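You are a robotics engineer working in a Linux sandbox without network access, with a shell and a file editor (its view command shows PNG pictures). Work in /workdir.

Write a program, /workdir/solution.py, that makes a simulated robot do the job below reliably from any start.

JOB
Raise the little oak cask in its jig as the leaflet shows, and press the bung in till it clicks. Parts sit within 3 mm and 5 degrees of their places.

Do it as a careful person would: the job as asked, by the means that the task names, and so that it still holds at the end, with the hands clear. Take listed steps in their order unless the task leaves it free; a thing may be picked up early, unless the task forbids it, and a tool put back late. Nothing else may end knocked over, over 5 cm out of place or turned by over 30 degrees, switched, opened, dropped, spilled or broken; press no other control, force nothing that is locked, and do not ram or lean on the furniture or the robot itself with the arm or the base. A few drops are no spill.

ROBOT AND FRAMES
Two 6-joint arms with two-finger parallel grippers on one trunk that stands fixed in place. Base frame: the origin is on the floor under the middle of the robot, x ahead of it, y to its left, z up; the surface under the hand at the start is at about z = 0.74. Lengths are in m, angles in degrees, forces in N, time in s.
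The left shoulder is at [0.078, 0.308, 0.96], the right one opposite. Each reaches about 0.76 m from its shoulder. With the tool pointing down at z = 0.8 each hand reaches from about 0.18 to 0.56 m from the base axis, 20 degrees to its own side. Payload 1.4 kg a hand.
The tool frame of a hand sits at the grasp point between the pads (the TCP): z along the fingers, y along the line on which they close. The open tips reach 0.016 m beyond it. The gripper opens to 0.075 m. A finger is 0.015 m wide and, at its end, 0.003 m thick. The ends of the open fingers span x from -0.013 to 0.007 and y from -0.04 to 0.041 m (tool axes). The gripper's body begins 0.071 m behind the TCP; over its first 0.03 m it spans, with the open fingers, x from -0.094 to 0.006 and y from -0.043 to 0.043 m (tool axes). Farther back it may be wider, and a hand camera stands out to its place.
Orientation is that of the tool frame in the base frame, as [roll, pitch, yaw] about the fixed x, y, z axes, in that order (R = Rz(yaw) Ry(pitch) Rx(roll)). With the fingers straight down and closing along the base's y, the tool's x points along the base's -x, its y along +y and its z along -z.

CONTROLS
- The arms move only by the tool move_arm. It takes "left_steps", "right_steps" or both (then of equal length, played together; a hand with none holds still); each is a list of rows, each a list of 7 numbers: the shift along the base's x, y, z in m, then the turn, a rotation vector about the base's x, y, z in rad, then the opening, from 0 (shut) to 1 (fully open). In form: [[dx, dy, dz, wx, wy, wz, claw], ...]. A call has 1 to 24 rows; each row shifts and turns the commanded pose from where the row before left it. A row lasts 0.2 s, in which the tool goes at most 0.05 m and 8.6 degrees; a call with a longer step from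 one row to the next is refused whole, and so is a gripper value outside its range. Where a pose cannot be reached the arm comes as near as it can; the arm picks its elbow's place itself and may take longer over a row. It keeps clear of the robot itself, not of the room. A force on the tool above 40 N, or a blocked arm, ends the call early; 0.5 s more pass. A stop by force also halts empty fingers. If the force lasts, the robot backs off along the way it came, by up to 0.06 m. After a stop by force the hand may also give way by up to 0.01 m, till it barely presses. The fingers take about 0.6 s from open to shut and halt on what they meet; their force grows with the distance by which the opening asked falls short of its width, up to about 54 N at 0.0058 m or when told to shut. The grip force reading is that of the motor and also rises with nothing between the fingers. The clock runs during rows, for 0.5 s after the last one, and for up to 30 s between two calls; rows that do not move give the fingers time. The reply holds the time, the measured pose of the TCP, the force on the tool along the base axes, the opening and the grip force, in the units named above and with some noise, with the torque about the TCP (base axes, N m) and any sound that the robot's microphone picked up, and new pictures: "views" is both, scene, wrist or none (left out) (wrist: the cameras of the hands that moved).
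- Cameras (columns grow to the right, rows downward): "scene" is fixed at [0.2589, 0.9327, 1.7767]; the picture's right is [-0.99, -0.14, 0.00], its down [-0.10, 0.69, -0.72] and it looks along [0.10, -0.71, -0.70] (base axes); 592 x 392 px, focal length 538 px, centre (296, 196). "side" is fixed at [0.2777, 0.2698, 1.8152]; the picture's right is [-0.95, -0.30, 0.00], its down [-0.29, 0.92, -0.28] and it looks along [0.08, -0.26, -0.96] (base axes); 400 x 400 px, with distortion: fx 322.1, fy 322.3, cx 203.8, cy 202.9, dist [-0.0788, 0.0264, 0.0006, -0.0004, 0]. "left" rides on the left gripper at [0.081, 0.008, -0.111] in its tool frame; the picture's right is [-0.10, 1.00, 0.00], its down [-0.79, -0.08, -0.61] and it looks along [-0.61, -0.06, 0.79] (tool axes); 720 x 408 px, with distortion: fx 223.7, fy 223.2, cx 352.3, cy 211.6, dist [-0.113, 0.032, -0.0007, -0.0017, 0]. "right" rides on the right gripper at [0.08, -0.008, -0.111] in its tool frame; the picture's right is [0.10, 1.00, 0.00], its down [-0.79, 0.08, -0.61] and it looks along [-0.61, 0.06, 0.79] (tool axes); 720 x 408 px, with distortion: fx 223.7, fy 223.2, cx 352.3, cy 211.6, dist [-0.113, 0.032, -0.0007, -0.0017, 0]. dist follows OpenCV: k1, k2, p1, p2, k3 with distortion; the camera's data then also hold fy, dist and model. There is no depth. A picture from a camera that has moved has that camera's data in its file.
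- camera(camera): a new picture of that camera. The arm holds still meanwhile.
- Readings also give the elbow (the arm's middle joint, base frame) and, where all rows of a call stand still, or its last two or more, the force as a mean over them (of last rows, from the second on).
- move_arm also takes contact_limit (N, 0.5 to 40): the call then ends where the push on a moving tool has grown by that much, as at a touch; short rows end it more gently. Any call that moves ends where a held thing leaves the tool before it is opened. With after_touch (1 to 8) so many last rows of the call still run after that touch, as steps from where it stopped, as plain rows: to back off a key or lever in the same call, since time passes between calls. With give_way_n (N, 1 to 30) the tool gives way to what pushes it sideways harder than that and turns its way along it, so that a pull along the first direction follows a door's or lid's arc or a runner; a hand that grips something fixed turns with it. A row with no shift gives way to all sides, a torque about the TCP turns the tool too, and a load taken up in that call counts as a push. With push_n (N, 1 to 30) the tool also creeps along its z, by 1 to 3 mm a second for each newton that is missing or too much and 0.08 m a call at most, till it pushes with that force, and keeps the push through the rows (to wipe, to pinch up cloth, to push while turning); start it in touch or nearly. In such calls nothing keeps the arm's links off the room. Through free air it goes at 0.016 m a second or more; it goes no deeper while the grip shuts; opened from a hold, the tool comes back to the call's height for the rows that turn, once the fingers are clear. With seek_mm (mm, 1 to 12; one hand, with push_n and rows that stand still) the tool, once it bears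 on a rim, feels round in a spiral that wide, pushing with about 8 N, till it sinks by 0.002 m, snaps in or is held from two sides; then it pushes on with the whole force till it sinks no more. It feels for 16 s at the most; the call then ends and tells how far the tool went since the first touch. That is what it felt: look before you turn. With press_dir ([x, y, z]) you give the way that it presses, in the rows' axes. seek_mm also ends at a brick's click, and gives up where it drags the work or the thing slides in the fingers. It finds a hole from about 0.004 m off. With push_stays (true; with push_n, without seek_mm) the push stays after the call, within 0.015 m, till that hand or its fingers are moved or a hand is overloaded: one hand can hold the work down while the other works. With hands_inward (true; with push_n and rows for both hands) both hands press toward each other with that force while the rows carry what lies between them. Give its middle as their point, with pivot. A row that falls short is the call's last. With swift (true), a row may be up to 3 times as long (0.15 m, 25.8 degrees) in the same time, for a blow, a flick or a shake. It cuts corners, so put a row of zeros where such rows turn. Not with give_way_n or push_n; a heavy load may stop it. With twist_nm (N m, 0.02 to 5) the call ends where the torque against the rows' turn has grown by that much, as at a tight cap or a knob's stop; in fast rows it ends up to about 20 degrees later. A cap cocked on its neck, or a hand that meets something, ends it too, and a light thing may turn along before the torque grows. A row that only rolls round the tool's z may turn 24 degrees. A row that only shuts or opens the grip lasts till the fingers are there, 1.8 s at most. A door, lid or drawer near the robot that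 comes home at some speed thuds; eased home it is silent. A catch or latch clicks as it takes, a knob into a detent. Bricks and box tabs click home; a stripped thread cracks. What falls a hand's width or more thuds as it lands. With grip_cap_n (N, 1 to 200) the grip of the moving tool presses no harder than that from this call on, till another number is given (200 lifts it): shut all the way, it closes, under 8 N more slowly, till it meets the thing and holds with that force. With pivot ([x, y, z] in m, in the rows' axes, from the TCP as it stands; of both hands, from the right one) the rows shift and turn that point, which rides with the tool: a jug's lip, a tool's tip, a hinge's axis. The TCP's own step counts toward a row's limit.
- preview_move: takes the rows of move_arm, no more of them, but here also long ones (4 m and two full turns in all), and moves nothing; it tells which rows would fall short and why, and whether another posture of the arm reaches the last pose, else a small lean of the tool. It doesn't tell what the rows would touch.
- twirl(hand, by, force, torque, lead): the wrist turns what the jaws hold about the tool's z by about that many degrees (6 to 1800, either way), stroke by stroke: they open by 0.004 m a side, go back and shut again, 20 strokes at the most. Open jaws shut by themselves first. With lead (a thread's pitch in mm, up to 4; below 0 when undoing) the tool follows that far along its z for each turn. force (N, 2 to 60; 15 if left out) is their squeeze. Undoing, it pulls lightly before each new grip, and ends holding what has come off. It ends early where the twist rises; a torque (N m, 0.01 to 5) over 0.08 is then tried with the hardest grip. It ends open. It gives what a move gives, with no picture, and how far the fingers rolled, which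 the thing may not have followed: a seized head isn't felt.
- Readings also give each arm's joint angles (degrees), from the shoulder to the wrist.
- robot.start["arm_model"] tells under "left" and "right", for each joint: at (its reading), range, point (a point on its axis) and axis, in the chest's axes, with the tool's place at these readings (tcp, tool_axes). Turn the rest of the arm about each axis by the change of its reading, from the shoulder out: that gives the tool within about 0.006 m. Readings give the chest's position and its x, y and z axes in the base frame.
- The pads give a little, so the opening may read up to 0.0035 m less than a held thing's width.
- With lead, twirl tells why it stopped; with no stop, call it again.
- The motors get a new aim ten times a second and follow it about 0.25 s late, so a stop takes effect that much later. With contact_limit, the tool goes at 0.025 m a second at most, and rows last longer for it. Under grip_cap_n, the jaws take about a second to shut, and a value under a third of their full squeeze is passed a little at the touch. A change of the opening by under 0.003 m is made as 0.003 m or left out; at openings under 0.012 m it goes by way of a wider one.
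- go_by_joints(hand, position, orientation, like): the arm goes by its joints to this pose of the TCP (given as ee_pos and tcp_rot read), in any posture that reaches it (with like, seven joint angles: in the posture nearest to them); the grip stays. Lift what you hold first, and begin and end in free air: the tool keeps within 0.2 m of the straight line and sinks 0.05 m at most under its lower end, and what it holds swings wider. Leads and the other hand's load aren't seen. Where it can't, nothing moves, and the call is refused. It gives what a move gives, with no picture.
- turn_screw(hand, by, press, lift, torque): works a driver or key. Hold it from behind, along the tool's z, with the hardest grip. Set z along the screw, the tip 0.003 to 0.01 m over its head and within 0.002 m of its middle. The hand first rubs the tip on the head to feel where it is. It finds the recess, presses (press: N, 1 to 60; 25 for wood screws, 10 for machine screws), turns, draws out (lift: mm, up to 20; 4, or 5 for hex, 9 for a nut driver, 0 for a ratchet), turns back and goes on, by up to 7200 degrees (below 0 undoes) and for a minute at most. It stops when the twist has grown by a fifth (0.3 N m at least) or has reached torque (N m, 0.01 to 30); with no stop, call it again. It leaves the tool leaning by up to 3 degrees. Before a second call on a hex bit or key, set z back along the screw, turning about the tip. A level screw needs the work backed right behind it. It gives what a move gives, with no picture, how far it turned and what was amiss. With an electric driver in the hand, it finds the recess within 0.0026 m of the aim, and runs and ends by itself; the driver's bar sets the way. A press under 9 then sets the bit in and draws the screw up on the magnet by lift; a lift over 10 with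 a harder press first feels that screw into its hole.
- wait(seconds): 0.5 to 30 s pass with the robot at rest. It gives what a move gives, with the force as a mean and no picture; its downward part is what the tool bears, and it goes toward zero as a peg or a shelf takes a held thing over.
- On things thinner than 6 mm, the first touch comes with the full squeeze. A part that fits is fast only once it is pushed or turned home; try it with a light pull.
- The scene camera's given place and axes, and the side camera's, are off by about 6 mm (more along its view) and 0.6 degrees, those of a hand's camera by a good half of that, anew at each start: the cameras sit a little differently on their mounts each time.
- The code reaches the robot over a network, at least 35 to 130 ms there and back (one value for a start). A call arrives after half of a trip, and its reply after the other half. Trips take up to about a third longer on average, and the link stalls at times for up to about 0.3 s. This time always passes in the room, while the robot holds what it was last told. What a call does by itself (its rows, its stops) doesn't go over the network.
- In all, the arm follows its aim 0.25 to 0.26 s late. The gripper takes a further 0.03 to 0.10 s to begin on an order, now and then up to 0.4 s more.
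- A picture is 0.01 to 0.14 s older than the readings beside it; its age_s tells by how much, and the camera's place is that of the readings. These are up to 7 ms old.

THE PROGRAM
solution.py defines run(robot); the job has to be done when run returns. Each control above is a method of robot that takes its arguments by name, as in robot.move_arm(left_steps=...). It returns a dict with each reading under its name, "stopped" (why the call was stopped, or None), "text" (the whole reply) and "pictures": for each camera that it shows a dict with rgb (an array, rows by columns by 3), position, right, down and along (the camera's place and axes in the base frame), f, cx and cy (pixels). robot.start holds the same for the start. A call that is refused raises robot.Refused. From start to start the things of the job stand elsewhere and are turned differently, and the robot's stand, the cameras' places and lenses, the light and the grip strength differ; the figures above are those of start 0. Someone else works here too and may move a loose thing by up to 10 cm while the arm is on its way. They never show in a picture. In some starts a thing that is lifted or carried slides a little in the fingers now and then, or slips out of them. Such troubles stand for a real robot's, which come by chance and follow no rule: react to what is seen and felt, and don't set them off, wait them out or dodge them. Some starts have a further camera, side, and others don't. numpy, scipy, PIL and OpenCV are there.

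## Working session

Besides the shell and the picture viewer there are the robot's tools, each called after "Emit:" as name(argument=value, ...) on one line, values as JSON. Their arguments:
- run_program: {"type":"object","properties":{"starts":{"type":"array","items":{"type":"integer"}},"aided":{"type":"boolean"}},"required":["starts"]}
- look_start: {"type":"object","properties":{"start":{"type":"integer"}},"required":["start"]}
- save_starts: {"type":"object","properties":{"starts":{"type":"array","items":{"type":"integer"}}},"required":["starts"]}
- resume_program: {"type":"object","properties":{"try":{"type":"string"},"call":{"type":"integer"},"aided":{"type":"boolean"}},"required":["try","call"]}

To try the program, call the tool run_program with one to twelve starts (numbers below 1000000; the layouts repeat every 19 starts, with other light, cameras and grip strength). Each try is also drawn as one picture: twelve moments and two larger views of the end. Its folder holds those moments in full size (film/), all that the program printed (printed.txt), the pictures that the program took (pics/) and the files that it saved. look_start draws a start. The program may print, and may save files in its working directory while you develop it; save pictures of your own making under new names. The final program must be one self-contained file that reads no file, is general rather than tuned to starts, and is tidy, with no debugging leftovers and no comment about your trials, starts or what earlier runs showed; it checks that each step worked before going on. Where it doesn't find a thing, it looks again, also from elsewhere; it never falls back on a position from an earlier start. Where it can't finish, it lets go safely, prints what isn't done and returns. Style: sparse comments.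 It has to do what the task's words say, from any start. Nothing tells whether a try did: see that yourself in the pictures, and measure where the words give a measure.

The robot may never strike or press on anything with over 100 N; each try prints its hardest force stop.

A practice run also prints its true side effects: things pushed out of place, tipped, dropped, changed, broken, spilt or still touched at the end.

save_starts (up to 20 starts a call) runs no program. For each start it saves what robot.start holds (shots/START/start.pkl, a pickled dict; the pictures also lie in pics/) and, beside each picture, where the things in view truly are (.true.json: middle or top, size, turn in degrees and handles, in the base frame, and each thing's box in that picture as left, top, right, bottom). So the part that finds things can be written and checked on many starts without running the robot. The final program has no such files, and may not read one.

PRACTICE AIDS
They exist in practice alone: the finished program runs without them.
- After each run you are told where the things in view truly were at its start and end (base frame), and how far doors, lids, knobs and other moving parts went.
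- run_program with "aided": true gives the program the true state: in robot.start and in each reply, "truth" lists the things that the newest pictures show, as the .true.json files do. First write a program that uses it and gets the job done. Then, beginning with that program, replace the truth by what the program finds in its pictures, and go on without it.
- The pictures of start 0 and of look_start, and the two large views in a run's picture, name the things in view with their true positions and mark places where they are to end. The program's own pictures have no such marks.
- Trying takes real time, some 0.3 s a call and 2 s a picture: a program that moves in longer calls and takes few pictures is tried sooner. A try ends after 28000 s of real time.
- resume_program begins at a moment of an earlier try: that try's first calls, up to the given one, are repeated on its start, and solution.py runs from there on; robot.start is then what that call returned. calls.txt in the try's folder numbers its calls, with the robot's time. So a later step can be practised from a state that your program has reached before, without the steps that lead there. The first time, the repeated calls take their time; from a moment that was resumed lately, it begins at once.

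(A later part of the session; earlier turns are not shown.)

```bash
cd /workdir && cat src/a_math.py src/b_chain.py src/c_arm.py src/g_hand.py
```

```text
import cv2
import numpy as np
from scipy.spatial import ConvexHull
from scipy.spatial.distance import cdist
from scipy.spatial.transform import Rotation as Rot

inv = np.linalg.inv
norm = np.linalg.norm


def pose(p=(0, 0, 0), R=np.eye(3)):
    T = np.zeros(np.broadcast_shapes(np.shape(p)[:-1], np.shape(R)[:-2]) + (4, 4))
    T[..., :3, :3], T[..., :3, 3], T[..., 3, 3] = R, p, 1
    return T


def turn(axis, deg):
    return Rot.from_euler(axis, deg, degrees=True).as_matrix()


def apply(T, X):
    return np.asarray(X) @ T[:3, :3].T + T[:3, 3]


def twist(v):
    return pose(v[..., :3], Rot.from_rotvec(v[..., 3:]).as_matrix())


def gap(A, B):
    """Shift and rotation vector, in the outer frame, that take pose A to pose B."""
    return np.r_[B[:3, 3] - A[:3, 3], Rot.from_matrix(B[:3, :3] @ A[:3, :3].T).as_rotvec()]


def nudge(T, v):
    return pose(T[..., :3, 3] + v[..., :3], Rot.from_rotvec(v[..., 3:]).as_matrix() @ T[..., :3, :3])


def raised(T, dz):
    return pose((0, 0, dz)) @ T


def downward(yaw, lean=0):
    """Tool axes with the fingers down, leaning towards the heading yaw."""
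    return turn('yz', [180 - lean, yaw])


def wrap(deg):
    return (deg + 180) % 360 - 180


def polar(r, deg):
    return np.array([r * np.cos(np.radians(deg)), r * np.sin(np.radians(deg)), 0])


def box(*spans):
    """All combinations of the values."""
    return np.stack(np.meshgrid(*spans, indexing='ij'), -1).reshape(-1, len(spans))
class Chain:
    """Kinematics of one arm: a turntable, three parallel joints and a two-joint wrist."""
    USED = [0, 1, 3, 4, 5, 6]

    def __init__(self, model, chest):
        self.zero = np.array(model['at'])[self.USED]
        self.range = np.array(model['range'])[self.USED]
        self.point = apply(chest, np.array(model['point'])[self.USED])
        axis = np.array(model['axis'])[self.USED] @ chest[:3, :3].T
        self.axis = axis / norm(axis, axis=1)[:, None]
        self.tool = chest @ pose(model['tcp'], Rot.from_matrix(np.array(model['tool_axes']).T).as_matrix())
        self.cross = np.cross(np.eye(3), self.axis[:, None])
        self.tool, self.point, self.axis = self.frames(np.array([0, 0, 90, 0, 90, 0]))
        self.zero = np.array([0., 0, 90, 0, 90, 0])
        self.cross = np.cross(np.eye(3), self.axis[:, None])
        p, a = self.point, self.axis
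        wrist = p[4] + a[4] * ((p[5] - p[4]) @ a[4])
        self.wrist = apply(inv(self.tool), wrist)
        links = np.diff(np.vstack([p[1:4], wrist])[:, ::2], axis=0)
        self.length, self.slant = norm(links, axis=1), np.arctan2(*links.T)

    def frames(self, q):
        """Tool pose, and a point and the direction of each joint axis, for one posture or a stack of them."""
        angles = np.radians(q - self.zero)[..., None, None]
        R = np.eye(3) + np.sin(angles) * self.cross + (1 - np.cos(angles)) * (self.cross @ self.cross)
        links = pose(self.point - np.einsum('...kij,kj->...ki', R, self.point), R)
        for k in range(1, 6):
            links[..., k, :, :] = links[..., k - 1, :, :] @ links[..., k, :, :]
        points, axes = (np.einsum('...kij,kj->...ki', links[..., :3, :3], v) for v in (self.point, self.axis))
        return links[..., 5, :, :] @ self.tool, points + links[..., :3, 3], axes

    def fk(self, q):
        return self.frames(q)[0]

    def jacobian(self, q, at=None):
        """Shift of a point that rides with the tool, and the tool's turn, for a degree of each joint."""
        T, points, axes = self.frames(q)
        return np.radians(np.hstack([np.cross(axes, (T[:3, 3] if at is None else at) - points), axes]).T)

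    def ik(self, T):
        """Elbow-up joint angles for one pose or a stack of them; NaN beyond reach."""
        R = T[..., :3, :3]
        w = T[..., :3, 3] + R @ self.wrist - self.point[0]
        heading = np.arctan2(w[..., 1], w[..., 0])
        ahead = np.stack([np.cos(heading), np.sin(heading), 0 * heading], -1)
        side = np.cross([0, 0, 1], ahead)
        z = R[..., 2]
        pitch = np.arctan2((z * ahead).sum(-1), z[..., 2]) % (2 * np.pi)
        normal = ahead * np.cos(pitch)[..., None] - np.array([0, 0, 1]) * np.sin(pitch)[..., None]
        shoulder = self.point[1] - self.point[0]
        l1, l2, l3 = self.length
        x = np.hypot(w[..., 0], w[..., 1]) - shoulder[0] - l3 * np.sin(pitch)
        y = w[..., 2] - shoulder[2] - l3 * np.cos(pitch)
        c = (x * x + y * y - l1 * l1 - l2 * l2) / (2 * l1 * l2)
        bend = np.arccos(np.where(np.abs(c) < 1, c, np.nan))
        upper = np.arctan2(x, y) - np.arctan2(l2 * np.sin(bend), l1 + l2 * np.cos(bend))
        q2 = upper - self.slant[0]
        q3 = upper + bend - self.slant[1] - q2
        hand = self.axis[0, 2]
        roll = np.arctan2(-(R[..., 1] * normal).sum(-1), (R[..., 0] * normal).sum(-1))
        q = [heading * hand, q2, q3, pitch - self.slant[2] - q2 - q3, -np.arcsin((z * side).sum(-1)) * hand, roll * hand]
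        return np.degrees(np.stack(q, -1)) + self.zero

    def margin(self, q):
        """Degrees left to the nearest joint limit."""
        return np.nan_to_num(np.minimum(q - self.range[:, 0], self.range[:, 1] - q), nan=-99).min(-1)
OPEN = 0.075
# For each joint, in degrees: its lag in motion, its free play, the kick that frees it, and the scatter of a small step.
FRICTION = np.array([0.3, 1.32, 0.88, 0.78, 0.62, 0.57])
PLAY = np.array([0.175, 0.075, 0.01, 0.03, 0.1, 0.07])
STICTION = np.array([0.5, 2.0, 1.5, 1.1, 0.85, 0.8])
SCATTER = np.array([0.15, 0.16, 0.25, 0.14, 0.08, 0.08])


class Halted(Exception):
    """The robot ended a call early."""


class Arm:
    """One arm, driven in joint space so that the joints' friction and play can be made up for."""

    def __init__(self, robot, name):
        self.robot, self.name = robot, name
        self.chain = Chain(robot.start['arm_model'][name], pose(robot.start['chest position']))
        self.aim = self.reading(robot.start)
        self.q = self.motor = self.chain.ik(self.aim)
        self.reply, self.width, self.opening = robot.start, robot.start[name + '_width'], OPEN
        self.lag, self.way = np.outer([-1, 1], FRICTION + PLAY), np.zeros(6)
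        self.kick = np.array([STICTION, STICTION])

    def reading(self, reply):
        return pose(reply[self.name + '_ee_pos'], turn('xyz', reply[self.name + '_tcp_rot']))

    def read(self, reply):
        self.reply, self.width = reply, reply[self.name + '_width']
        self.motor = self.chain.ik(self.reading(reply))
        self.q = np.clip(self.q, self.motor - PLAY, self.motor + PLAY)

    def call(self, rows, **options):
        rows = [[*np.array(v, float).tolist(), float(self.opening / OPEN)] for v in rows]
        self.read(self.robot.move_arm(**{self.name + '_steps': rows}, **options))
        if self.reply['stopped'] or 'now the measured' in self.reply['text']:
            self.aim = self.reading(self.reply)
            raise Halted(self.reply['stopped'] or 'a pose was out of reach')

    def send(self, aims, **options):
        rows = []
        for T in self.chain.fk(np.array(aims)):
            v = gap(self.aim, T)
            n = int(max(norm(v[:3]) / 0.048, norm(v[3:]) / 0.145)) + 1
            rows += [v / n] * n
            self.aim = T
        for part in np.array_split(rows, (len(rows) + 23) // 24):
            self.call(part, **options)

    def follow(self, path, rest=3, **options):
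        """Goes along joint angles, one for each row, leading every joint by its lag."""
        aims, last, begun = [], self.q, self.q
        for q in path:
            way = np.where(np.abs(q - last) > 0.02, np.sign(q - last), self.way)
            begun = np.where(way == self.way, begun, last)
            self.way, lead = way, np.where(way == 0, 0, np.where(way > 0, self.lag[1], self.lag[0]))
            aims += [q + lead] if aims else [last + lead, q + lead]
            last = q
        self.send(aims + aims[-1:] * rest, **options)
        moved = (self.motor - begun) * self.way > 0.5
        self.q = np.where(moved, self.motor - self.way * PLAY, self.q)
        return np.where(moved, last - self.q, 0)

    def learn(self, missed):
        self.lag[(self.way > 0).astype(int), np.arange(6)] += 0.3 * np.clip(missed, -0.6, 0.6)

    def tap(self, change):
        """Small steps of some joints, each by a kick that lasts one row."""
        way, joints = np.sign(change), np.arange(6)
        side, before = (way > 0).astype(int), self.motor
        goal = np.where(way == 0, self.motor, self.q + change + way * PLAY)
        size = np.abs(goal - before)
        rest = goal + self.lag.mean(0)
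        kick = way * (self.kick[side, joints] + 1.8 * np.minimum(size, 0.7))
        rest[0], kick[0] = rest[0] + way[0] * FRICTION[0], 0
        self.send([rest + kick, rest, rest, rest])
        self.kick[side, joints] += np.abs(way) * np.clip(size - (self.motor - before) * way, -0.3, 0.3)
        self.way = np.zeros(6)

    def relax(self):
        self.way = np.zeros(6)
        self.send([self.motor + self.lag.mean(0)])

    def fingers(self, opening, **options):
        self.opening = min(opening, OPEN)
        self.call(np.zeros((2, 6)), **options)

    def photo(self):
        self.call(np.zeros((1, 6)), views='wrist')
        return Picture(self.reply['pictures'][self.name])
MASSES = np.array([1.0, 0.45, 0.4, 0.6])
SAG = np.array([0, 0.04, 0, 0.22, 0.18, 0])
SLOP = np.array([0.09, 0.07, 0.07, 0.1, 0.08, 0.1])


class Hand(Arm):
    """An arm whose true place is learnt from its camera: joint offsets, sag, its stand and the camera's seat."""

    def __init__(self, robot, name, est):
        super().__init__(robot, name)
        self.est, self.held = est, None
        self.mount = inv(self.aim) @ camera_pose(robot.start['pictures'][name])
        self.offset, self.sag, self.slop, self.stand, self.tip, self.seat = (est.add(np.array(sigma)) for sigma in (
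            [0.6, 0.9, 0.6, 3, 1.5, 3], [0, 0.04, 0.06, 0.15, 0.12, 0], SLOP,
            spread([13, 4, 5], [0.3, 0.8, 0]), spread(1, 0), spread(2.6, 0.3)))
        cube = apply(self.mount, box((-0.012, 0.012), (-0.012, 0.012), (-0.024, 0)))
        self.body = BODY + [Solid(cube)]

    def read(self, reply):
        before = self.motor
        super().read(reply)
        moved = np.maximum(np.abs(self.motor - before) - 0.1, 0)
        self.est.fade(self.slop, np.exp(-moved / 15 - moved.sum() / 60 - 0.01), SLOP)

    def torque(self, q):
        """Rough torque of the arm's own weight about each joint."""
        T, p, axes = self.chain.frames(q)
        wrist = apply(T, self.chain.wrist)
        middles = np.array([(p[2] + p[3]) / 2, (p[3] + wrist) / 2, wrist, apply(T, (-0.04, 0, -0.1))])
        carried = np.arange(6)[:, None] <= np.arange(2, 6)
        levers = ((middles - p[:, None]) * (MASSES * carried)[..., None]).sum(1)
        return (np.cross(levers, (0, 0, -9.81)) * axes).sum(1)

    def errors(self):
        """What is to be added to the joint angles, and the poses that go before and after the chain."""
        x, foot = self.est.x, pose(self.chain.point[0])
        angles = x[self.offset] + x[self.slop] + (SAG + x[self.sag]) * self.torque(self.q)
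        return angles, foot @ twist(x[self.stand]) @ inv(foot), twist(x[self.tip])

    def tool(self, q=None):
        angles, before, after = self.errors()
        return before @ self.chain.fk((self.q if q is None else q) + angles) @ after

    def solve(self, T):
        angles, before, after = self.errors()
        return self.chain.ik(inv(before) @ T @ inv(after)) - angles

    def camera(self):
        return self.tool() @ self.mount @ twist(self.est.x[self.seat])

    def motion(self):
        """How the tool moves with each estimated value."""
        J, T = np.zeros((6, len(self.est.x))), self.tool()
        angles, before, _ = self.errors()
        joints = at_origin(before[:3, 3]) @ both(before[:3, :3]) @ self.chain.jacobian(self.q + angles, np.zeros(3))
        J[:, self.offset], J[:, self.slop], J[:, self.sag] = joints, joints, joints * self.torque(self.q)
        J[:, self.stand], J[:, self.tip] = at_origin(self.chain.point[0]), at_origin(T[:3, 3]) @ both(T[:3, :3])
        return J

    def camera_motion(self):
        J, T = self.motion(), self.camera()
        J[:, self.seat] = at_origin(T[:3, 3]) @ both(T[:3, :3])
        return J

    def straight(self, T, step=0.012, **options):
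        """Goes to a pose along a straight line, in rows of about that length."""
        now = self.tool()
        v = gap(now, T)
        count = int(max(norm(v[:3]) / step, norm(v[3:]) / 0.06)) + 2
        path = self.solve(nudge(now, v * eased(count)[:, None]))
        if self.chain.margin(path).min() < 0.5:
            raise Halted('a pose was out of reach')
        return self.follow(path, **options)

    def trim(self, goal, point, weights, tries=8):
        """Taps the joints till the weighted miss of a point in the tool's frame is below one; returns the miss."""
        at = pose(point)
        choices = (np.arange(1, 64)[:, None] >> np.arange(6)) & 1
        for attempt in range(tries + 1):
            miss = weights @ gap(self.tool() @ at, goal @ at)
            if norm(miss) < 1 + 0.05 * attempt or attempt == tries:
                return norm(miss)
            J = weights @ self.chain.jacobian(self.q, apply(self.chain.fk(self.q), point))
            A = J * choices[:, None]
            steps = np.linalg.solve(A.transpose(0, 2, 1) @ A + 0.1 * np.eye(6), (miss @ A)[..., None])[..., 0]
            scatter = choices * (SCATTER + 0.2 * np.abs(steps)) * norm(J, axis=0)
            cost = ((miss - steps @ J.T) ** 2).sum(1) + (scatter ** 2).sum(1)
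            self.tap(np.clip(steps[cost.argmin()], -1.5, 1.5) * choices[cost.argmin()])


def eased(count):
    t = np.linspace(0, 1, count + 1)[1:]
    return 0.5 * t + 0.5 * t * t * (3 - 2 * t)
```

```bash
cd /workdir && cat src/d_mesh.py src/e_kit.py src/f_track.py
```

```text
TABLE, GREEN, OAK, CHAR, BLACK, STEEL, RED, FINGER, HIDDEN = range(9)
# Log colour of each material against the table's, and how much darker its upright faces are.
COLOUR = np.array([(0, 0, 0), (-0.76, -0.44, -0.38), (-0.04, -0.16, -0.3), (-1.0, -1.05, -1.1), (-1.02, -1.04, -1.04),
                   (-0.07, 0.04, 0.26), (-0.18, -0.8, -0.72), (-1.1, -1.1, -1.1), (0, 0, 0)])
SHADE = np.outer([0, 0.34, 0.5, 0.2, 0.39, 0.53, 0.55, 0, 0], [0.85, 0.95, 1.25])
CONTRAST = np.array([(1, 1, 1), (8, -8, 0), (3, 3, -6)])


class Mesh:
    """Closed triangle mesh that knows which two faces meet at each edge."""

    def __init__(self, *pieces):
        starts = np.cumsum([0] + [len(p[0]) for p in pieces])
        self.V = np.vstack([p[0] for p in pieces])
        self.F = np.vstack([p[1] + s for p, s in zip(pieces, starts)])
        self.stuff = np.concatenate([p[2] for p in pieces])
        a, b, c = self.V[self.F.T]
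        n = np.cross(b - a, c - a)
        self.N = n / (norm(n, axis=1)[:, None] + 1e-15)
        faces = {}
        for i, f in enumerate(self.F.tolist()):
            for k in range(3):
                faces.setdefault(tuple(sorted((f[k], f[k - 1]))), []).append(i)
        faces = {e: f for e, f in faces.items() if len(f) == 2}
        self.E, self.EF = np.array(list(faces)), np.array(list(faces.values()))
        self.sharp = (np.einsum('ij,ij->i', *self.N[self.EF.T]) < 0.85) | (np.ptp(self.stuff[self.EF], axis=1) > 0)
        a, b = self.V[self.E[self.sharp].T]
        dots = np.vstack([a + (b - a) * t for t in np.linspace(0, 1, 13)])
        dots = dots[np.argsort(-dots[:, 2], kind='stable')]
        self.dots = dots[np.unique((dots / 0.006).round(), axis=0, return_index=True)[1]]


def ears(outline):
    """Triangles that fill a flat, possibly concave outline."""
    P = outline - outline.mean(0)
    normal = np.cross(P, np.roll(P, -1, 0)).sum(0)
    left, out = list(range(len(P))), []

    def area(a, b, c):
        return np.cross(P[b] - P[a], P[c] - P[a]) @ normal

    while len(left) > 3:
        corners = [(left[i - 2], left[i - 1], left[i]) for i in range(len(left))]
        free = [(a, b, c) for a, b, c in corners if area(a, b, c) > 1e-16 and not any(
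            min(area(a, b, k), area(b, c, k), area(c, a, k)) > -1e-16 for k in left if k not in (a, b, c))]
        out.append(min(free or corners, key=lambda t: norm(P[t[0]] - P[t[2]])))
        left.remove(out[-1][1])
    return out + [tuple(left)]


def loft(rings, stuff, ring=False):
    """Skin over a stack of outlines, closed into a ring or by a cap at both ends."""
    rings = np.array(rings, float)
    n, m = rings.shape[:2]
    stuff = np.broadcast_to(stuff, m)
    F, S = [], []
    for i in range(n if ring else n - 1):
        for k in range(m):
            a, b = i * m + k, i * m + (k + 1) % m
            c, d = (i + 1) % n * m + (k + 1) % m, (i + 1) % n * m + k
            F += [(a, b, c), (a, c, d)]
            S += [stuff[k]] * 2
    if not ring:
        for a, b, c in ears(rings[0]):
            F += [(a, c, b), tuple((n - 1) * m + np.array([a, b, c]))]
            S += [stuff[0]] * 2
    V, F = rings.reshape(-1, 3), np.array(F)
    if np.linalg.det(V[F] - V.mean(0)).sum() < 0:
        F = F[:, ::-1]
    return V, F, np.array(S)


def lathe(profile, stuff, n=48):
    a = np.arange(n) * 2 * np.pi / n
    return loft([[(r * np.cos(t), r * np.sin(t), z) for r, z in profile] for t in a], stuff, ring=True)


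def moved(piece, T):
    return apply(T, piece[0]), piece[1], piece[2]


class Lens:
    def __init__(self, pic):
        self.f = np.array([pic['f'], pic.get('fy', pic['f'])])
        self.c = np.array([pic['cx'], pic['cy']])
        self.k = np.array(pic.get('dist', [0] * 5), float)
        self.size = np.array(pic['rgb'].shape[1::-1])

    def pixels(self, X):
        z = np.maximum(X[..., 2], 1e-3)
        x, y = X[..., 0] / z, X[..., 1] / z
        k1, k2, p1, p2, k3 = self.k
        r = x * x + y * y
        g = 1 + r * (k1 + r * (k2 + r * k3))
        return np.stack([x * g + 2 * p1 * x * y + p2 * (r + 2 * x * x),
                         y * g + 2 * p2 * x * y + p1 * (r + 2 * y * y)], -1) * self.f + self.c

    def rays(self, uv):
        uv = np.array(uv, float).reshape(-1, 1, 2)
        K = np.array([[self.f[0], 0, self.c[0]], [0, self.f[1], self.c[1]], [0, 0, 1]])
        n = cv2.undistortPointsIter(uv, K, self.k, None, None, (1, 25, 0)) if len(uv) else uv
        return np.c_[n.reshape(-1, 2), np.ones(len(n))]

    def inside(self, uv, margin):
        return np.all((uv > margin) & (uv < self.size - 1 - margin), -1)


def camera_pose(pic):
    axes = np.array([pic['right'], pic['down'], pic['along']], float).T
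    return pose(pic['position'], Rot.from_matrix(axes).as_matrix())


class Scene:
    """Meshes at their poses, as one camera sees them."""

    def __init__(self, lens, camera, placed):
        self.lens, self.camera, self.placed, self.front = lens, camera, [], []
        faces = []
        for i, (mesh, T) in enumerate(placed):
            C = inv(camera) @ T
            front = np.einsum('ij,ij->i', mesh.N, inv(C)[:3, 3] - mesh.V[mesh.F[:, 0]]) > 0
            P = apply(C, mesh.V)[mesh.F]
            keep = front & (P[..., 2].min(1) > 0.008) & (np.abs(np.linalg.det(P)) > 1e-15)
            faces.append((P[keep], mesh.stuff[keep], mesh.N[keep] @ T[2, :3], np.full(keep.sum(), i)))
            self.placed.append((mesh, C))
            self.front.append(front)
        P, stuff, up, owner = map(np.concatenate, zip(*faces))
        self.stuff, self.up, self.owner = np.r_[stuff, TABLE], np.r_[up, 1], np.r_[owner, -1]
        flat = (P[..., :2] / P[..., 2:]).astype('f4')
        self.low, self.high = flat.min(1), flat.max(1)
        self.solve = inv(P.transpose(0, 2, 1))

    def cast(self, rays):
        """Depth at which each ray (z = 1) first meets a face, and that face; -1 is the background."""
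        depth, face = np.full(len(rays), np.inf), np.full(len(rays), -1)
        order = np.argsort(rays[:, 0])
        for part in np.array_split(order, len(order) // 150 + 1) if len(order) else []:
            xy = rays[part, :2].astype('f4')
            near = np.flatnonzero(((self.high >= xy.min(0)) & (self.low <= xy.max(0))).all(1))
            (x, y), lo, hi = xy.T[:, :, None], self.low[near], self.high[near]
            i, j = np.nonzero((x >= lo[:, 0]) & (x <= hi[:, 0]) & (y >= lo[:, 1]) & (y <= hi[:, 1]))
            i, j = part[i], near[j]
            w = np.einsum('nij,nj->ni', self.solve[j], rays[i])
            hit = w.min(1) >= 0
            z = 1 / w[hit].sum(1)
            far_first = np.argsort(-z)
            i = i[hit][far_first]
            depth[i], face[i] = z[far_first], j[hit][far_first]
        return depth, face

    def outline(self, index, spacing=3.0):
        """Points on the visible edges of one mesh, with the step in colour to be expected across each."""
        mesh, C = self.placed[index]
        front = self.front[index][mesh.EF]
        edges = np.flatnonzero((front[:, 0] != front[:, 1]) | (front.all(1) & mesh.sharp))
        ends = apply(C, mesh.V[mesh.E[edges]])
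        uv = self.lens.pixels(ends)
        ok = (ends[..., 2].min(1) > 0.015) & self.lens.inside(uv, -80).all(1)
        edges, uv = edges[ok], uv[ok]
        length = np.r_[0, np.cumsum(norm(uv[:, 1] - uv[:, 0], axis=1))]
        at = np.arange(spacing / 2, length[-1], spacing)
        k = np.searchsorted(length, at) - 1
        edge, t = edges[k], ((at - length[k]) / (length[k + 1] - length[k]))[:, None]
        a, b = mesh.V[mesh.E[edge].T]
        X = a + (b - a) * t
        P = apply(C, X)
        uv = self.lens.pixels(P)
        d = self.lens.pixels(apply(C, X + (b - a) * 0.01)) - uv
        normal = d[:, ::-1] * [1, -1] / (norm(d, axis=1)[:, None] + 1e-12)
        ok = self.lens.inside(uv, 4)
        ok[ok] = self.cast(P[ok] / P[ok, 2:])[0] > P[ok, 2] - 4e-4
        out = select(dict(X=X, uv=uv, normal=normal, edge=edge, t=t), ok)
        beside = out['uv'][:, None] + out['normal'][:, None] * np.array([[-2.6], [-0.7], [0.7], [2.6]])
        face = self.cast(self.lens.rays(beside))[1].reshape(-1, 4)
        out['stuff'], out['up'] = self.stuff[face], self.up[face]
        colour = COLOUR[out['stuff']] + SHADE[out['stuff']] * (np.maximum(out['up'], -0.2)[..., None] - 1)
        whole = np.einsum('k,nkc->nc', [-0.8, -0.2, 0.2, 0.8], colour)
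        share = np.einsum('nkc,nc->nk', np.diff(colour, axis=1), whole)
        rival = np.abs(share[:, ::2]).max(1)
        out['step'], out['lone'] = whole @ CONTRAST.T, share[:, 1] > 2 * rival
        clear = (share[:, 1] > 0.8 * rival) & (norm(out['step'], axis=1) > 0.7)
        return select(out, clear & (out['stuff'] != HIDDEN).all(1))


def select(points, keep):
    return {k: v[keep] for k, v in points.items()}


def sample(image, uv):
    uv = uv.astype('f4')
    return cv2.remap(image, uv[..., 0], uv[..., 1], cv2.INTER_LINEAR, borderMode=cv2.BORDER_REPLICATE)


def likeness(seen, expected):
    """How well steps in colour match the expected ones, from 0 to 1."""
    size = norm(expected, axis=-1)
    along = (seen * expected).sum(-1) / size
    astray = np.sqrt(np.maximum((seen * seen).sum(-1) - along ** 2, 0))
    return np.clip((along - 0.6 * astray) / (0.6 * size), 0, 1)


class Picture:
    def __init__(self, pic):
        self.lens = Lens(pic)
        self.rgb = cv2.GaussianBlur(pic['rgb'].astype('f4'), (0, 0), 0.6)
        self.tone = np.log(self.rgb + 12) @ CONTRAST.T.astype('f4')

    def edges(self, points, reach):
        """Offset along each point's normal to the edge that suits it best, and how well it does."""
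        offsets = np.arange(-np.ceil(reach) - 2, np.ceil(reach) + 2.1, 0.5)
        n = points['normal'][:, None]
        uv = points['uv'][:, None] + n * offsets[:, None]
        rgb = sum(sample(self.rgb, uv + n[..., ::-1] * [s, -s]) for s in (-1, 0, 1)) / 3
        tone = np.log(rgb + 12) @ CONTRAST.T
        suits = likeness(tone[:, 8:] - tone[:, :-8], points['step'][:, None])
        slope = rgb[:, 2:] - rgb[:, :-2]
        step = rgb[:, 8:] - rgb[:, :-8]
        step /= norm(step, axis=2, keepdims=True) + 1e-6
        a, b, c = ((slope[:, k:slope.shape[1] - 6 + k] * step).sum(2) for k in (2, 3, 4))
        merit = ((b >= a) & (b > c)) * suits * np.sqrt(np.maximum(b, 0)) * np.exp(-(offsets[4:-4] / reach) ** 2)
        k = np.arange(len(merit)), merit.argmax(1)
        fine = 0.25 * (a[k] - c[k]) / np.minimum(a[k] - 2 * b[k] + c[k], -1e-6)
        return offsets[4:-4][k[1]] + np.clip(fine, -0.5, 0.5), suits[k] * (merit[k] > 0)
MM = 0.001
JIG_HEIGHT, LEDGE, STAVE_HEIGHT, RING, PITCH, RACK_FLOOR = np.array([15.5, 36, 140, 47, 56, 8]) * MM


def round_thing(profile, stuff, n=48):
    return lathe(np.array(profile) * MM, stuff, n)


def prism(outline, ys, stuff):
    return loft([[(x * MM, y * MM, z * MM) for x, z in outline] for y in ys], stuff)


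def jig_mesh():
    post = [(73, 0), (73, 46), (64, 46), (60, 40), (60, 36), (57.7, 36), (57.7, 12), (55, 6), (55, 0)]
    posts = [moved(prism(post, (-6, 6), GREEN), pose(R=turn('z', a))) for a in range(45, 360, 90)]
    plate = [(0.1, -3), (16, -3), (16, 0), (78, 0), (78, -15.5), (0.1, -15.5)]
    return Mesh(round_thing(plate, GREEN, 64), *posts)


def rack_piece(count):
    half = count * 28 + 3.4
    channel = [(-18.8, 0), (18.8, 0), (18.8, 49), (9, 49), (9, 8), (-9, 8), (-9, 49), (-18.8, 49)]
    return prism(channel, np.linspace(-half, half, 2 * count), GREEN)


def rack_slots(count):
    return [pose((0.0013, (k - (count - 1) / 2) * PITCH, RACK_FLOOR), turn('z', 180)) for k in range(count)]


def stave_piece():
    """The origin is the middle of the foot; x points out of the cask."""
    levels = [(0, 50.8, 1.8), (13, 50.8, 0), (16, 50.8, 0), (16.05, 53.3, 0), (33, 55.3, 0), (49.5, 56.5, 0),
              (49.55, 58.3, 0), (70, 59.3, 0), (90.95, 58.3, 0), (91, 56.5, 0), (107, 55.3, 0), (123.95, 53.3, 0),
              (124, 50.8, 0), (140, 50.8, 0)]
    rings = []
    for z, outer, inset in levels:
        arcs = [(r, a * (19.8 - np.degrees(inset / r))) for r, way in ((outer, 1), (42.7, -1))
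                for a in way * np.linspace(-1, 1, 5)]
        rings.append([polar(r * MM, a) + (-RING, 0, z * MM) for r, a in arcs])
    return loft(rings, [OAK] * 5 + [CHAR] * 4 + [OAK])


def hoop_mesh(radius, height, stuff):
    return Mesh(round_thing([(radius - 2, 0), (radius, 0), (radius, height), (radius - 2, height)], stuff))


def finger_outline(width):
    # Rows: height, back edge, front edge, inner face, outer face.
    levels = np.array([(16, -3.8, 7, 0.1, 2.7), (4, -13.8, 7.2, 0, 4.5), (-15, -30, 7.6, 0.8, 8.3),
                       (-35, -47.4, 8, 1.7, 16.4), (-57, -86, 8.4, 2.6, 24.9)]) * MM
    return np.array([[(a, i, z), (b, i, z), (b, o, z), (a, o, z)] for z, a, b, i, o in levels]) + (0, width / 2, 0)


def hand_mesh(width):
    finger = finger_outline(width) - (0.0014, 0, 0.0023)
    body = [[(x, y * (0.032 + max(width / 2, 0.025)), z) for x, y in [(-0.094, -1), (0.013, -1), (0.013, 1), (-0.094, 1)]]
            for z in (-0.13, -0.052)]
    return Mesh(loft(finger, FINGER), loft(finger * (1, -1, 1), FINGER), loft(body, HIDDEN))


MESH = {
    'jig': jig_mesh(),
    'stave': Mesh(stave_piece()),
    'long rack': Mesh(rack_piece(5)),
    'short rack': Mesh(rack_piece(4)),
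    'small hoop': hoop_mesh(54, 16, BLACK),
    'large hoop': hoop_mesh(59, 14, STEEL),
    'bottom': Mesh(round_thing([(0.1, 0), (14, 0), (14, 6), (42, 6), (42, 18), (40, 20), (0.1, 20)], OAK),
                   prism([(-8, 20), (8, 20), (8, 34), (-8, 34)], (-32, 32), OAK)),
    'head': Mesh(round_thing([(10, 0), (40, 0), (42, 7), (52.5, 7), (52.5, 15), (20, 15), (20, 29), (12, 29)], OAK)),
    'bung': Mesh(round_thing([(0.1, 0), (9, 0), (11, 8), (11, 15), (14, 15), (14, 27), (13, 28), (0.1, 28)], RED, 24)),
}
SLOTS = {'long rack': rack_slots(5), 'short rack': rack_slots(4)}
STOCKED = Mesh(rack_piece(4), *[moved(stave_piece(), T) for T in rack_slots(4)])
def at_origin(p):
    """Turns a shift and turn about the point p into the same motion about the origin."""
    A = np.eye(6)
    A[:3, 3:] = np.cross(p, np.eye(3)).T
    return A


def both(R):
    return np.kron(np.eye(2), R)


def spread(shift_mm, turn_deg):
    return np.r_[np.broadcast_to(shift_mm, 3) * MM, np.radians(np.broadcast_to(turn_deg, 3))]


class Filter:
    """Everything that is estimated, as one vector with its covariance."""

    def __init__(self):
        self.x, self.P = np.zeros(0), np.zeros((0, 0))

    def add(self, sigma):
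        n, k = len(self.x), len(sigma)
        self.x, self.P = np.pad(self.x, (0, k)), np.pad(self.P, (0, k))
        self.reset(slice(n, n + k), sigma)
        return slice(n, n + k)

    def reset(self, at, sigma, follows=0):
        """Begins some values anew; their errors may follow those of the others."""
        A = np.eye(len(self.x))
        A[at] = follows
        self.x[at], self.P = 0, A @ self.P @ A.T
        self.loosen(at, sigma)

    def loosen(self, at, sigma):
        self.P[at, at] += np.diag(np.square(sigma))

    def fade(self, at, keep, sigma):
        self.x[at] *= keep
        self.P[at] *= keep[:, None]
        self.P[:, at] *= keep
        self.loosen(at, sigma * np.sqrt(1 - keep ** 2))


class Thing:
    """A part or fixture. Its pose is kept in the room's frame, or in the tool's while it is held."""

    def __init__(self, est, kind, T, sigma, mesh=None):
        self.est, self.kind, self.mesh = est, kind, mesh or MESH[kind]
        self.rest, self.holder, self.at = T, None, est.add(sigma)
        self.seen, self.shown = 0.0, 0

    @property
    def local(self):
        return nudge(self.rest, self.est.x[self.at])

    @property
    def T(self):
        return self.holder.tool() @ self.local if self.holder else self.local

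    def put(self, T, sigma, holder=None, follows=None, level=False):
        """Sets the pose. Its error follows the given motion, but for a level thing's height and tilt."""
        frame, A = holder.tool() if holder else np.eye(4), 0
        if follows is not None:
            A = inv(at_origin(T[:3, 3]) @ both(frame[:3, :3])) @ (follows - holder.motion() if holder else follows)
            A[2:5] *= not level
        self.rest, self.holder = inv(frame) @ T, holder
        self.est.reset(self.at, sigma, A)

    def shake(self, sigma, pivot=None):
        """Allows for its having moved: about its origin, or about a point given in the frame that it is kept in."""
        B = at_origin(np.zeros(3) if pivot is None else pivot - self.local[:3, 3]) * sigma
        self.est.P[self.at, self.at] += B @ B.T

    def motion(self):
        J = self.holder.motion() if self.holder else np.zeros((6, len(self.est.x)))
        J[:, self.at] = at_origin(self.T[:3, 3]) @ both(self.holder.tool()[:3, :3] if self.holder else np.eye(3))
        return J


class Fingers:
    kind = 'fingers'

    def __init__(self, hand):
        self.mesh, self.T, self.motion = hand_mesh(hand.width), hand.tool(), hand.motion


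def pixel_gradient(lens, camera, points, T):
    """How far each edge point moves along its normal for a small motion of its body."""
    X = apply(T, points['X'])
    P = apply(inv(camera), X)
    uv = lens.pixels(P)
    G = np.stack([((lens.pixels(P + 1e-6 * e) - uv) * points['normal']).sum(1) for e in camera[:3, :3]], 1) / 1e-6
    return np.c_[G, np.cross(X, G)], ((uv - points['uv']) * points['normal']).sum(1)


def suit(tone, uv, normal, step, beside):
    return likeness(sample(tone, uv + beside * normal) - sample(tone, uv - beside * normal), step).mean(-1)


def hunt(picture, camera, mesh, start, half, step=0.003, few=50):
    """The best shift of a mesh on a level plane, up to half each way, and how well it suits the picture there."""
    points = Scene(picture.lens, camera, [(mesh, start)]).outline(0)
    if len(points['X']) < 12:
        return 0.0, start
    points = select(points, np.linspace(0, len(points['X']) - 1, few).astype(int))
    span = np.arange(-half, half + step / 2, step)
    shifts = box(span, span, [0])
    X = apply(inv(camera) @ start, points['X']) + (shifts @ camera[:3, :3])[:, None]
    merit = suit(picture.tone, picture.lens.pixels(X.astype('f4')), points['normal'], points['step'], 2)
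    return merit.max(), pose(shifts[merit.argmax()]) @ start


def search(est, hand, picture, things, others=()):
    """Moves the estimate, as far as the first thing's place is in doubt, to where the edges suit the picture best."""
    camera, rng = hand.camera(), np.random.default_rng(0)
    scene = Scene(picture.lens, camera, [(b.mesh, b.T) for b in list(things) + list(others)])
    motions = [thing.motion() - hand.camera_motion() for thing in things]
    w, U = np.linalg.eigh(motions[0] @ est.P @ motions[0].T)
    basis = est.P @ motions[0].T @ U / np.sqrt(w + 1e-12)
    found = []
    for i, (thing, J) in enumerate(zip(things, motions)):
        points = scene.outline(i, 4.0)
        X = apply(thing.T, points['X'])
        shifts = [J[:3] @ b + np.cross(J[3:] @ b, X) for b in basis.T]
        found.append((apply(inv(camera), X), np.stack(shifts, 1) @ camera[:3, :3], points['normal'], points['step']))
    X, shifts, normal, step = map(np.concatenate, zip(*found))
    if len(X) < 10:
        return 0.0
    tries, width = np.zeros((1, 6)), 1.3
    for count, beside, few in ((3000, 4, 120), (1200, 3, 200), (600, 2, 300), (300, 1.5, 300)):
        k = slice(None, None, len(X) // few + 1)
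        tries = np.r_[tries, tries[rng.integers(len(tries), size=count)] + width * rng.normal(size=(count, 6))]
        uv = picture.lens.pixels(X[k] + np.tensordot(tries, shifts[k], (1, 1)))
        tone = cv2.GaussianBlur(picture.tone, (0, 0), beside / 3)
        merit = suit(tone, uv, normal[k], step[k], beside) - 0.002 * (tries ** 2).sum(1)
        tries, width = tries[np.argsort(-merit)[:count // 60]], width * 0.35
    est.x = est.x + basis @ tries[0]
    return merit.max()


def align(est, hand, picture, things, others=(), rough=False):
    """Corrects the estimate so that the things' edges lie on the picture's; the others only hide them."""
    x0, P = est.x.copy(), est.P
    if rough:
        search(est, hand, picture, things, others)
    for limit in (7, 4, 2.5, 2):
        bodies = list(things) + list(others)
        camera = hand.camera()
        scene = Scene(picture.lens, camera, [(b.mesh, b.T) for b in bodies])
        found, widest = [], 0
        for i, thing in enumerate(things):
            points = scene.outline(i)
            thing.points, thing.shown, thing.seen = points, len(points['X']), 0.0
            if thing.shown > 5:
                J = thing.motion() - hand.camera_motion()
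                G = pixel_gradient(picture.lens, camera, points, thing.T)[0]
                doubt = np.sqrt(np.percentile(np.einsum('ni,ij,nj->n', G, J @ P @ J.T, G), 80))
                reach = min(limit, 2 + 2.5 * doubt)
                offset, suits = picture.edges(points, reach)
                thing.seen = np.mean(np.minimum(2 * suits, 1) * (np.abs(offset) < 1.3))
                found.append((thing, J, G, offset, suits * np.where(points['lone'], 1, 0.3), reach))
        step, total = np.zeros(len(x0)), np.zeros_like(P)
        for scale in (0.7, 0.4, 0.3):
            total, pull = np.zeros_like(P), np.zeros(len(x0))
            for thing, J, G, offset, weight, reach in found:
                w = weight / (1 + ((offset - G @ (J @ step)) / (scale * reach)) ** 2) ** 2 / (0.5 + 0.15 * reach) ** 2
                A = at_origin(thing.T[:3, 3]) * spread(0.12, 0.1)
                H = G.T @ (G * w[:, None])
                soften = inv(np.eye(6) + H @ A @ A.T)
                total += J.T @ soften @ H @ J
                pull += J.T @ soften @ G.T @ (w * offset)
            step = np.linalg.solve(np.eye(len(x0)) + P @ total, P @ pull + x0 - est.x)
        est.x = est.x + step
    after = np.linalg.solve(np.eye(len(x0)) + P @ total, P)
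    est.P = (after + after.T) / 2
```

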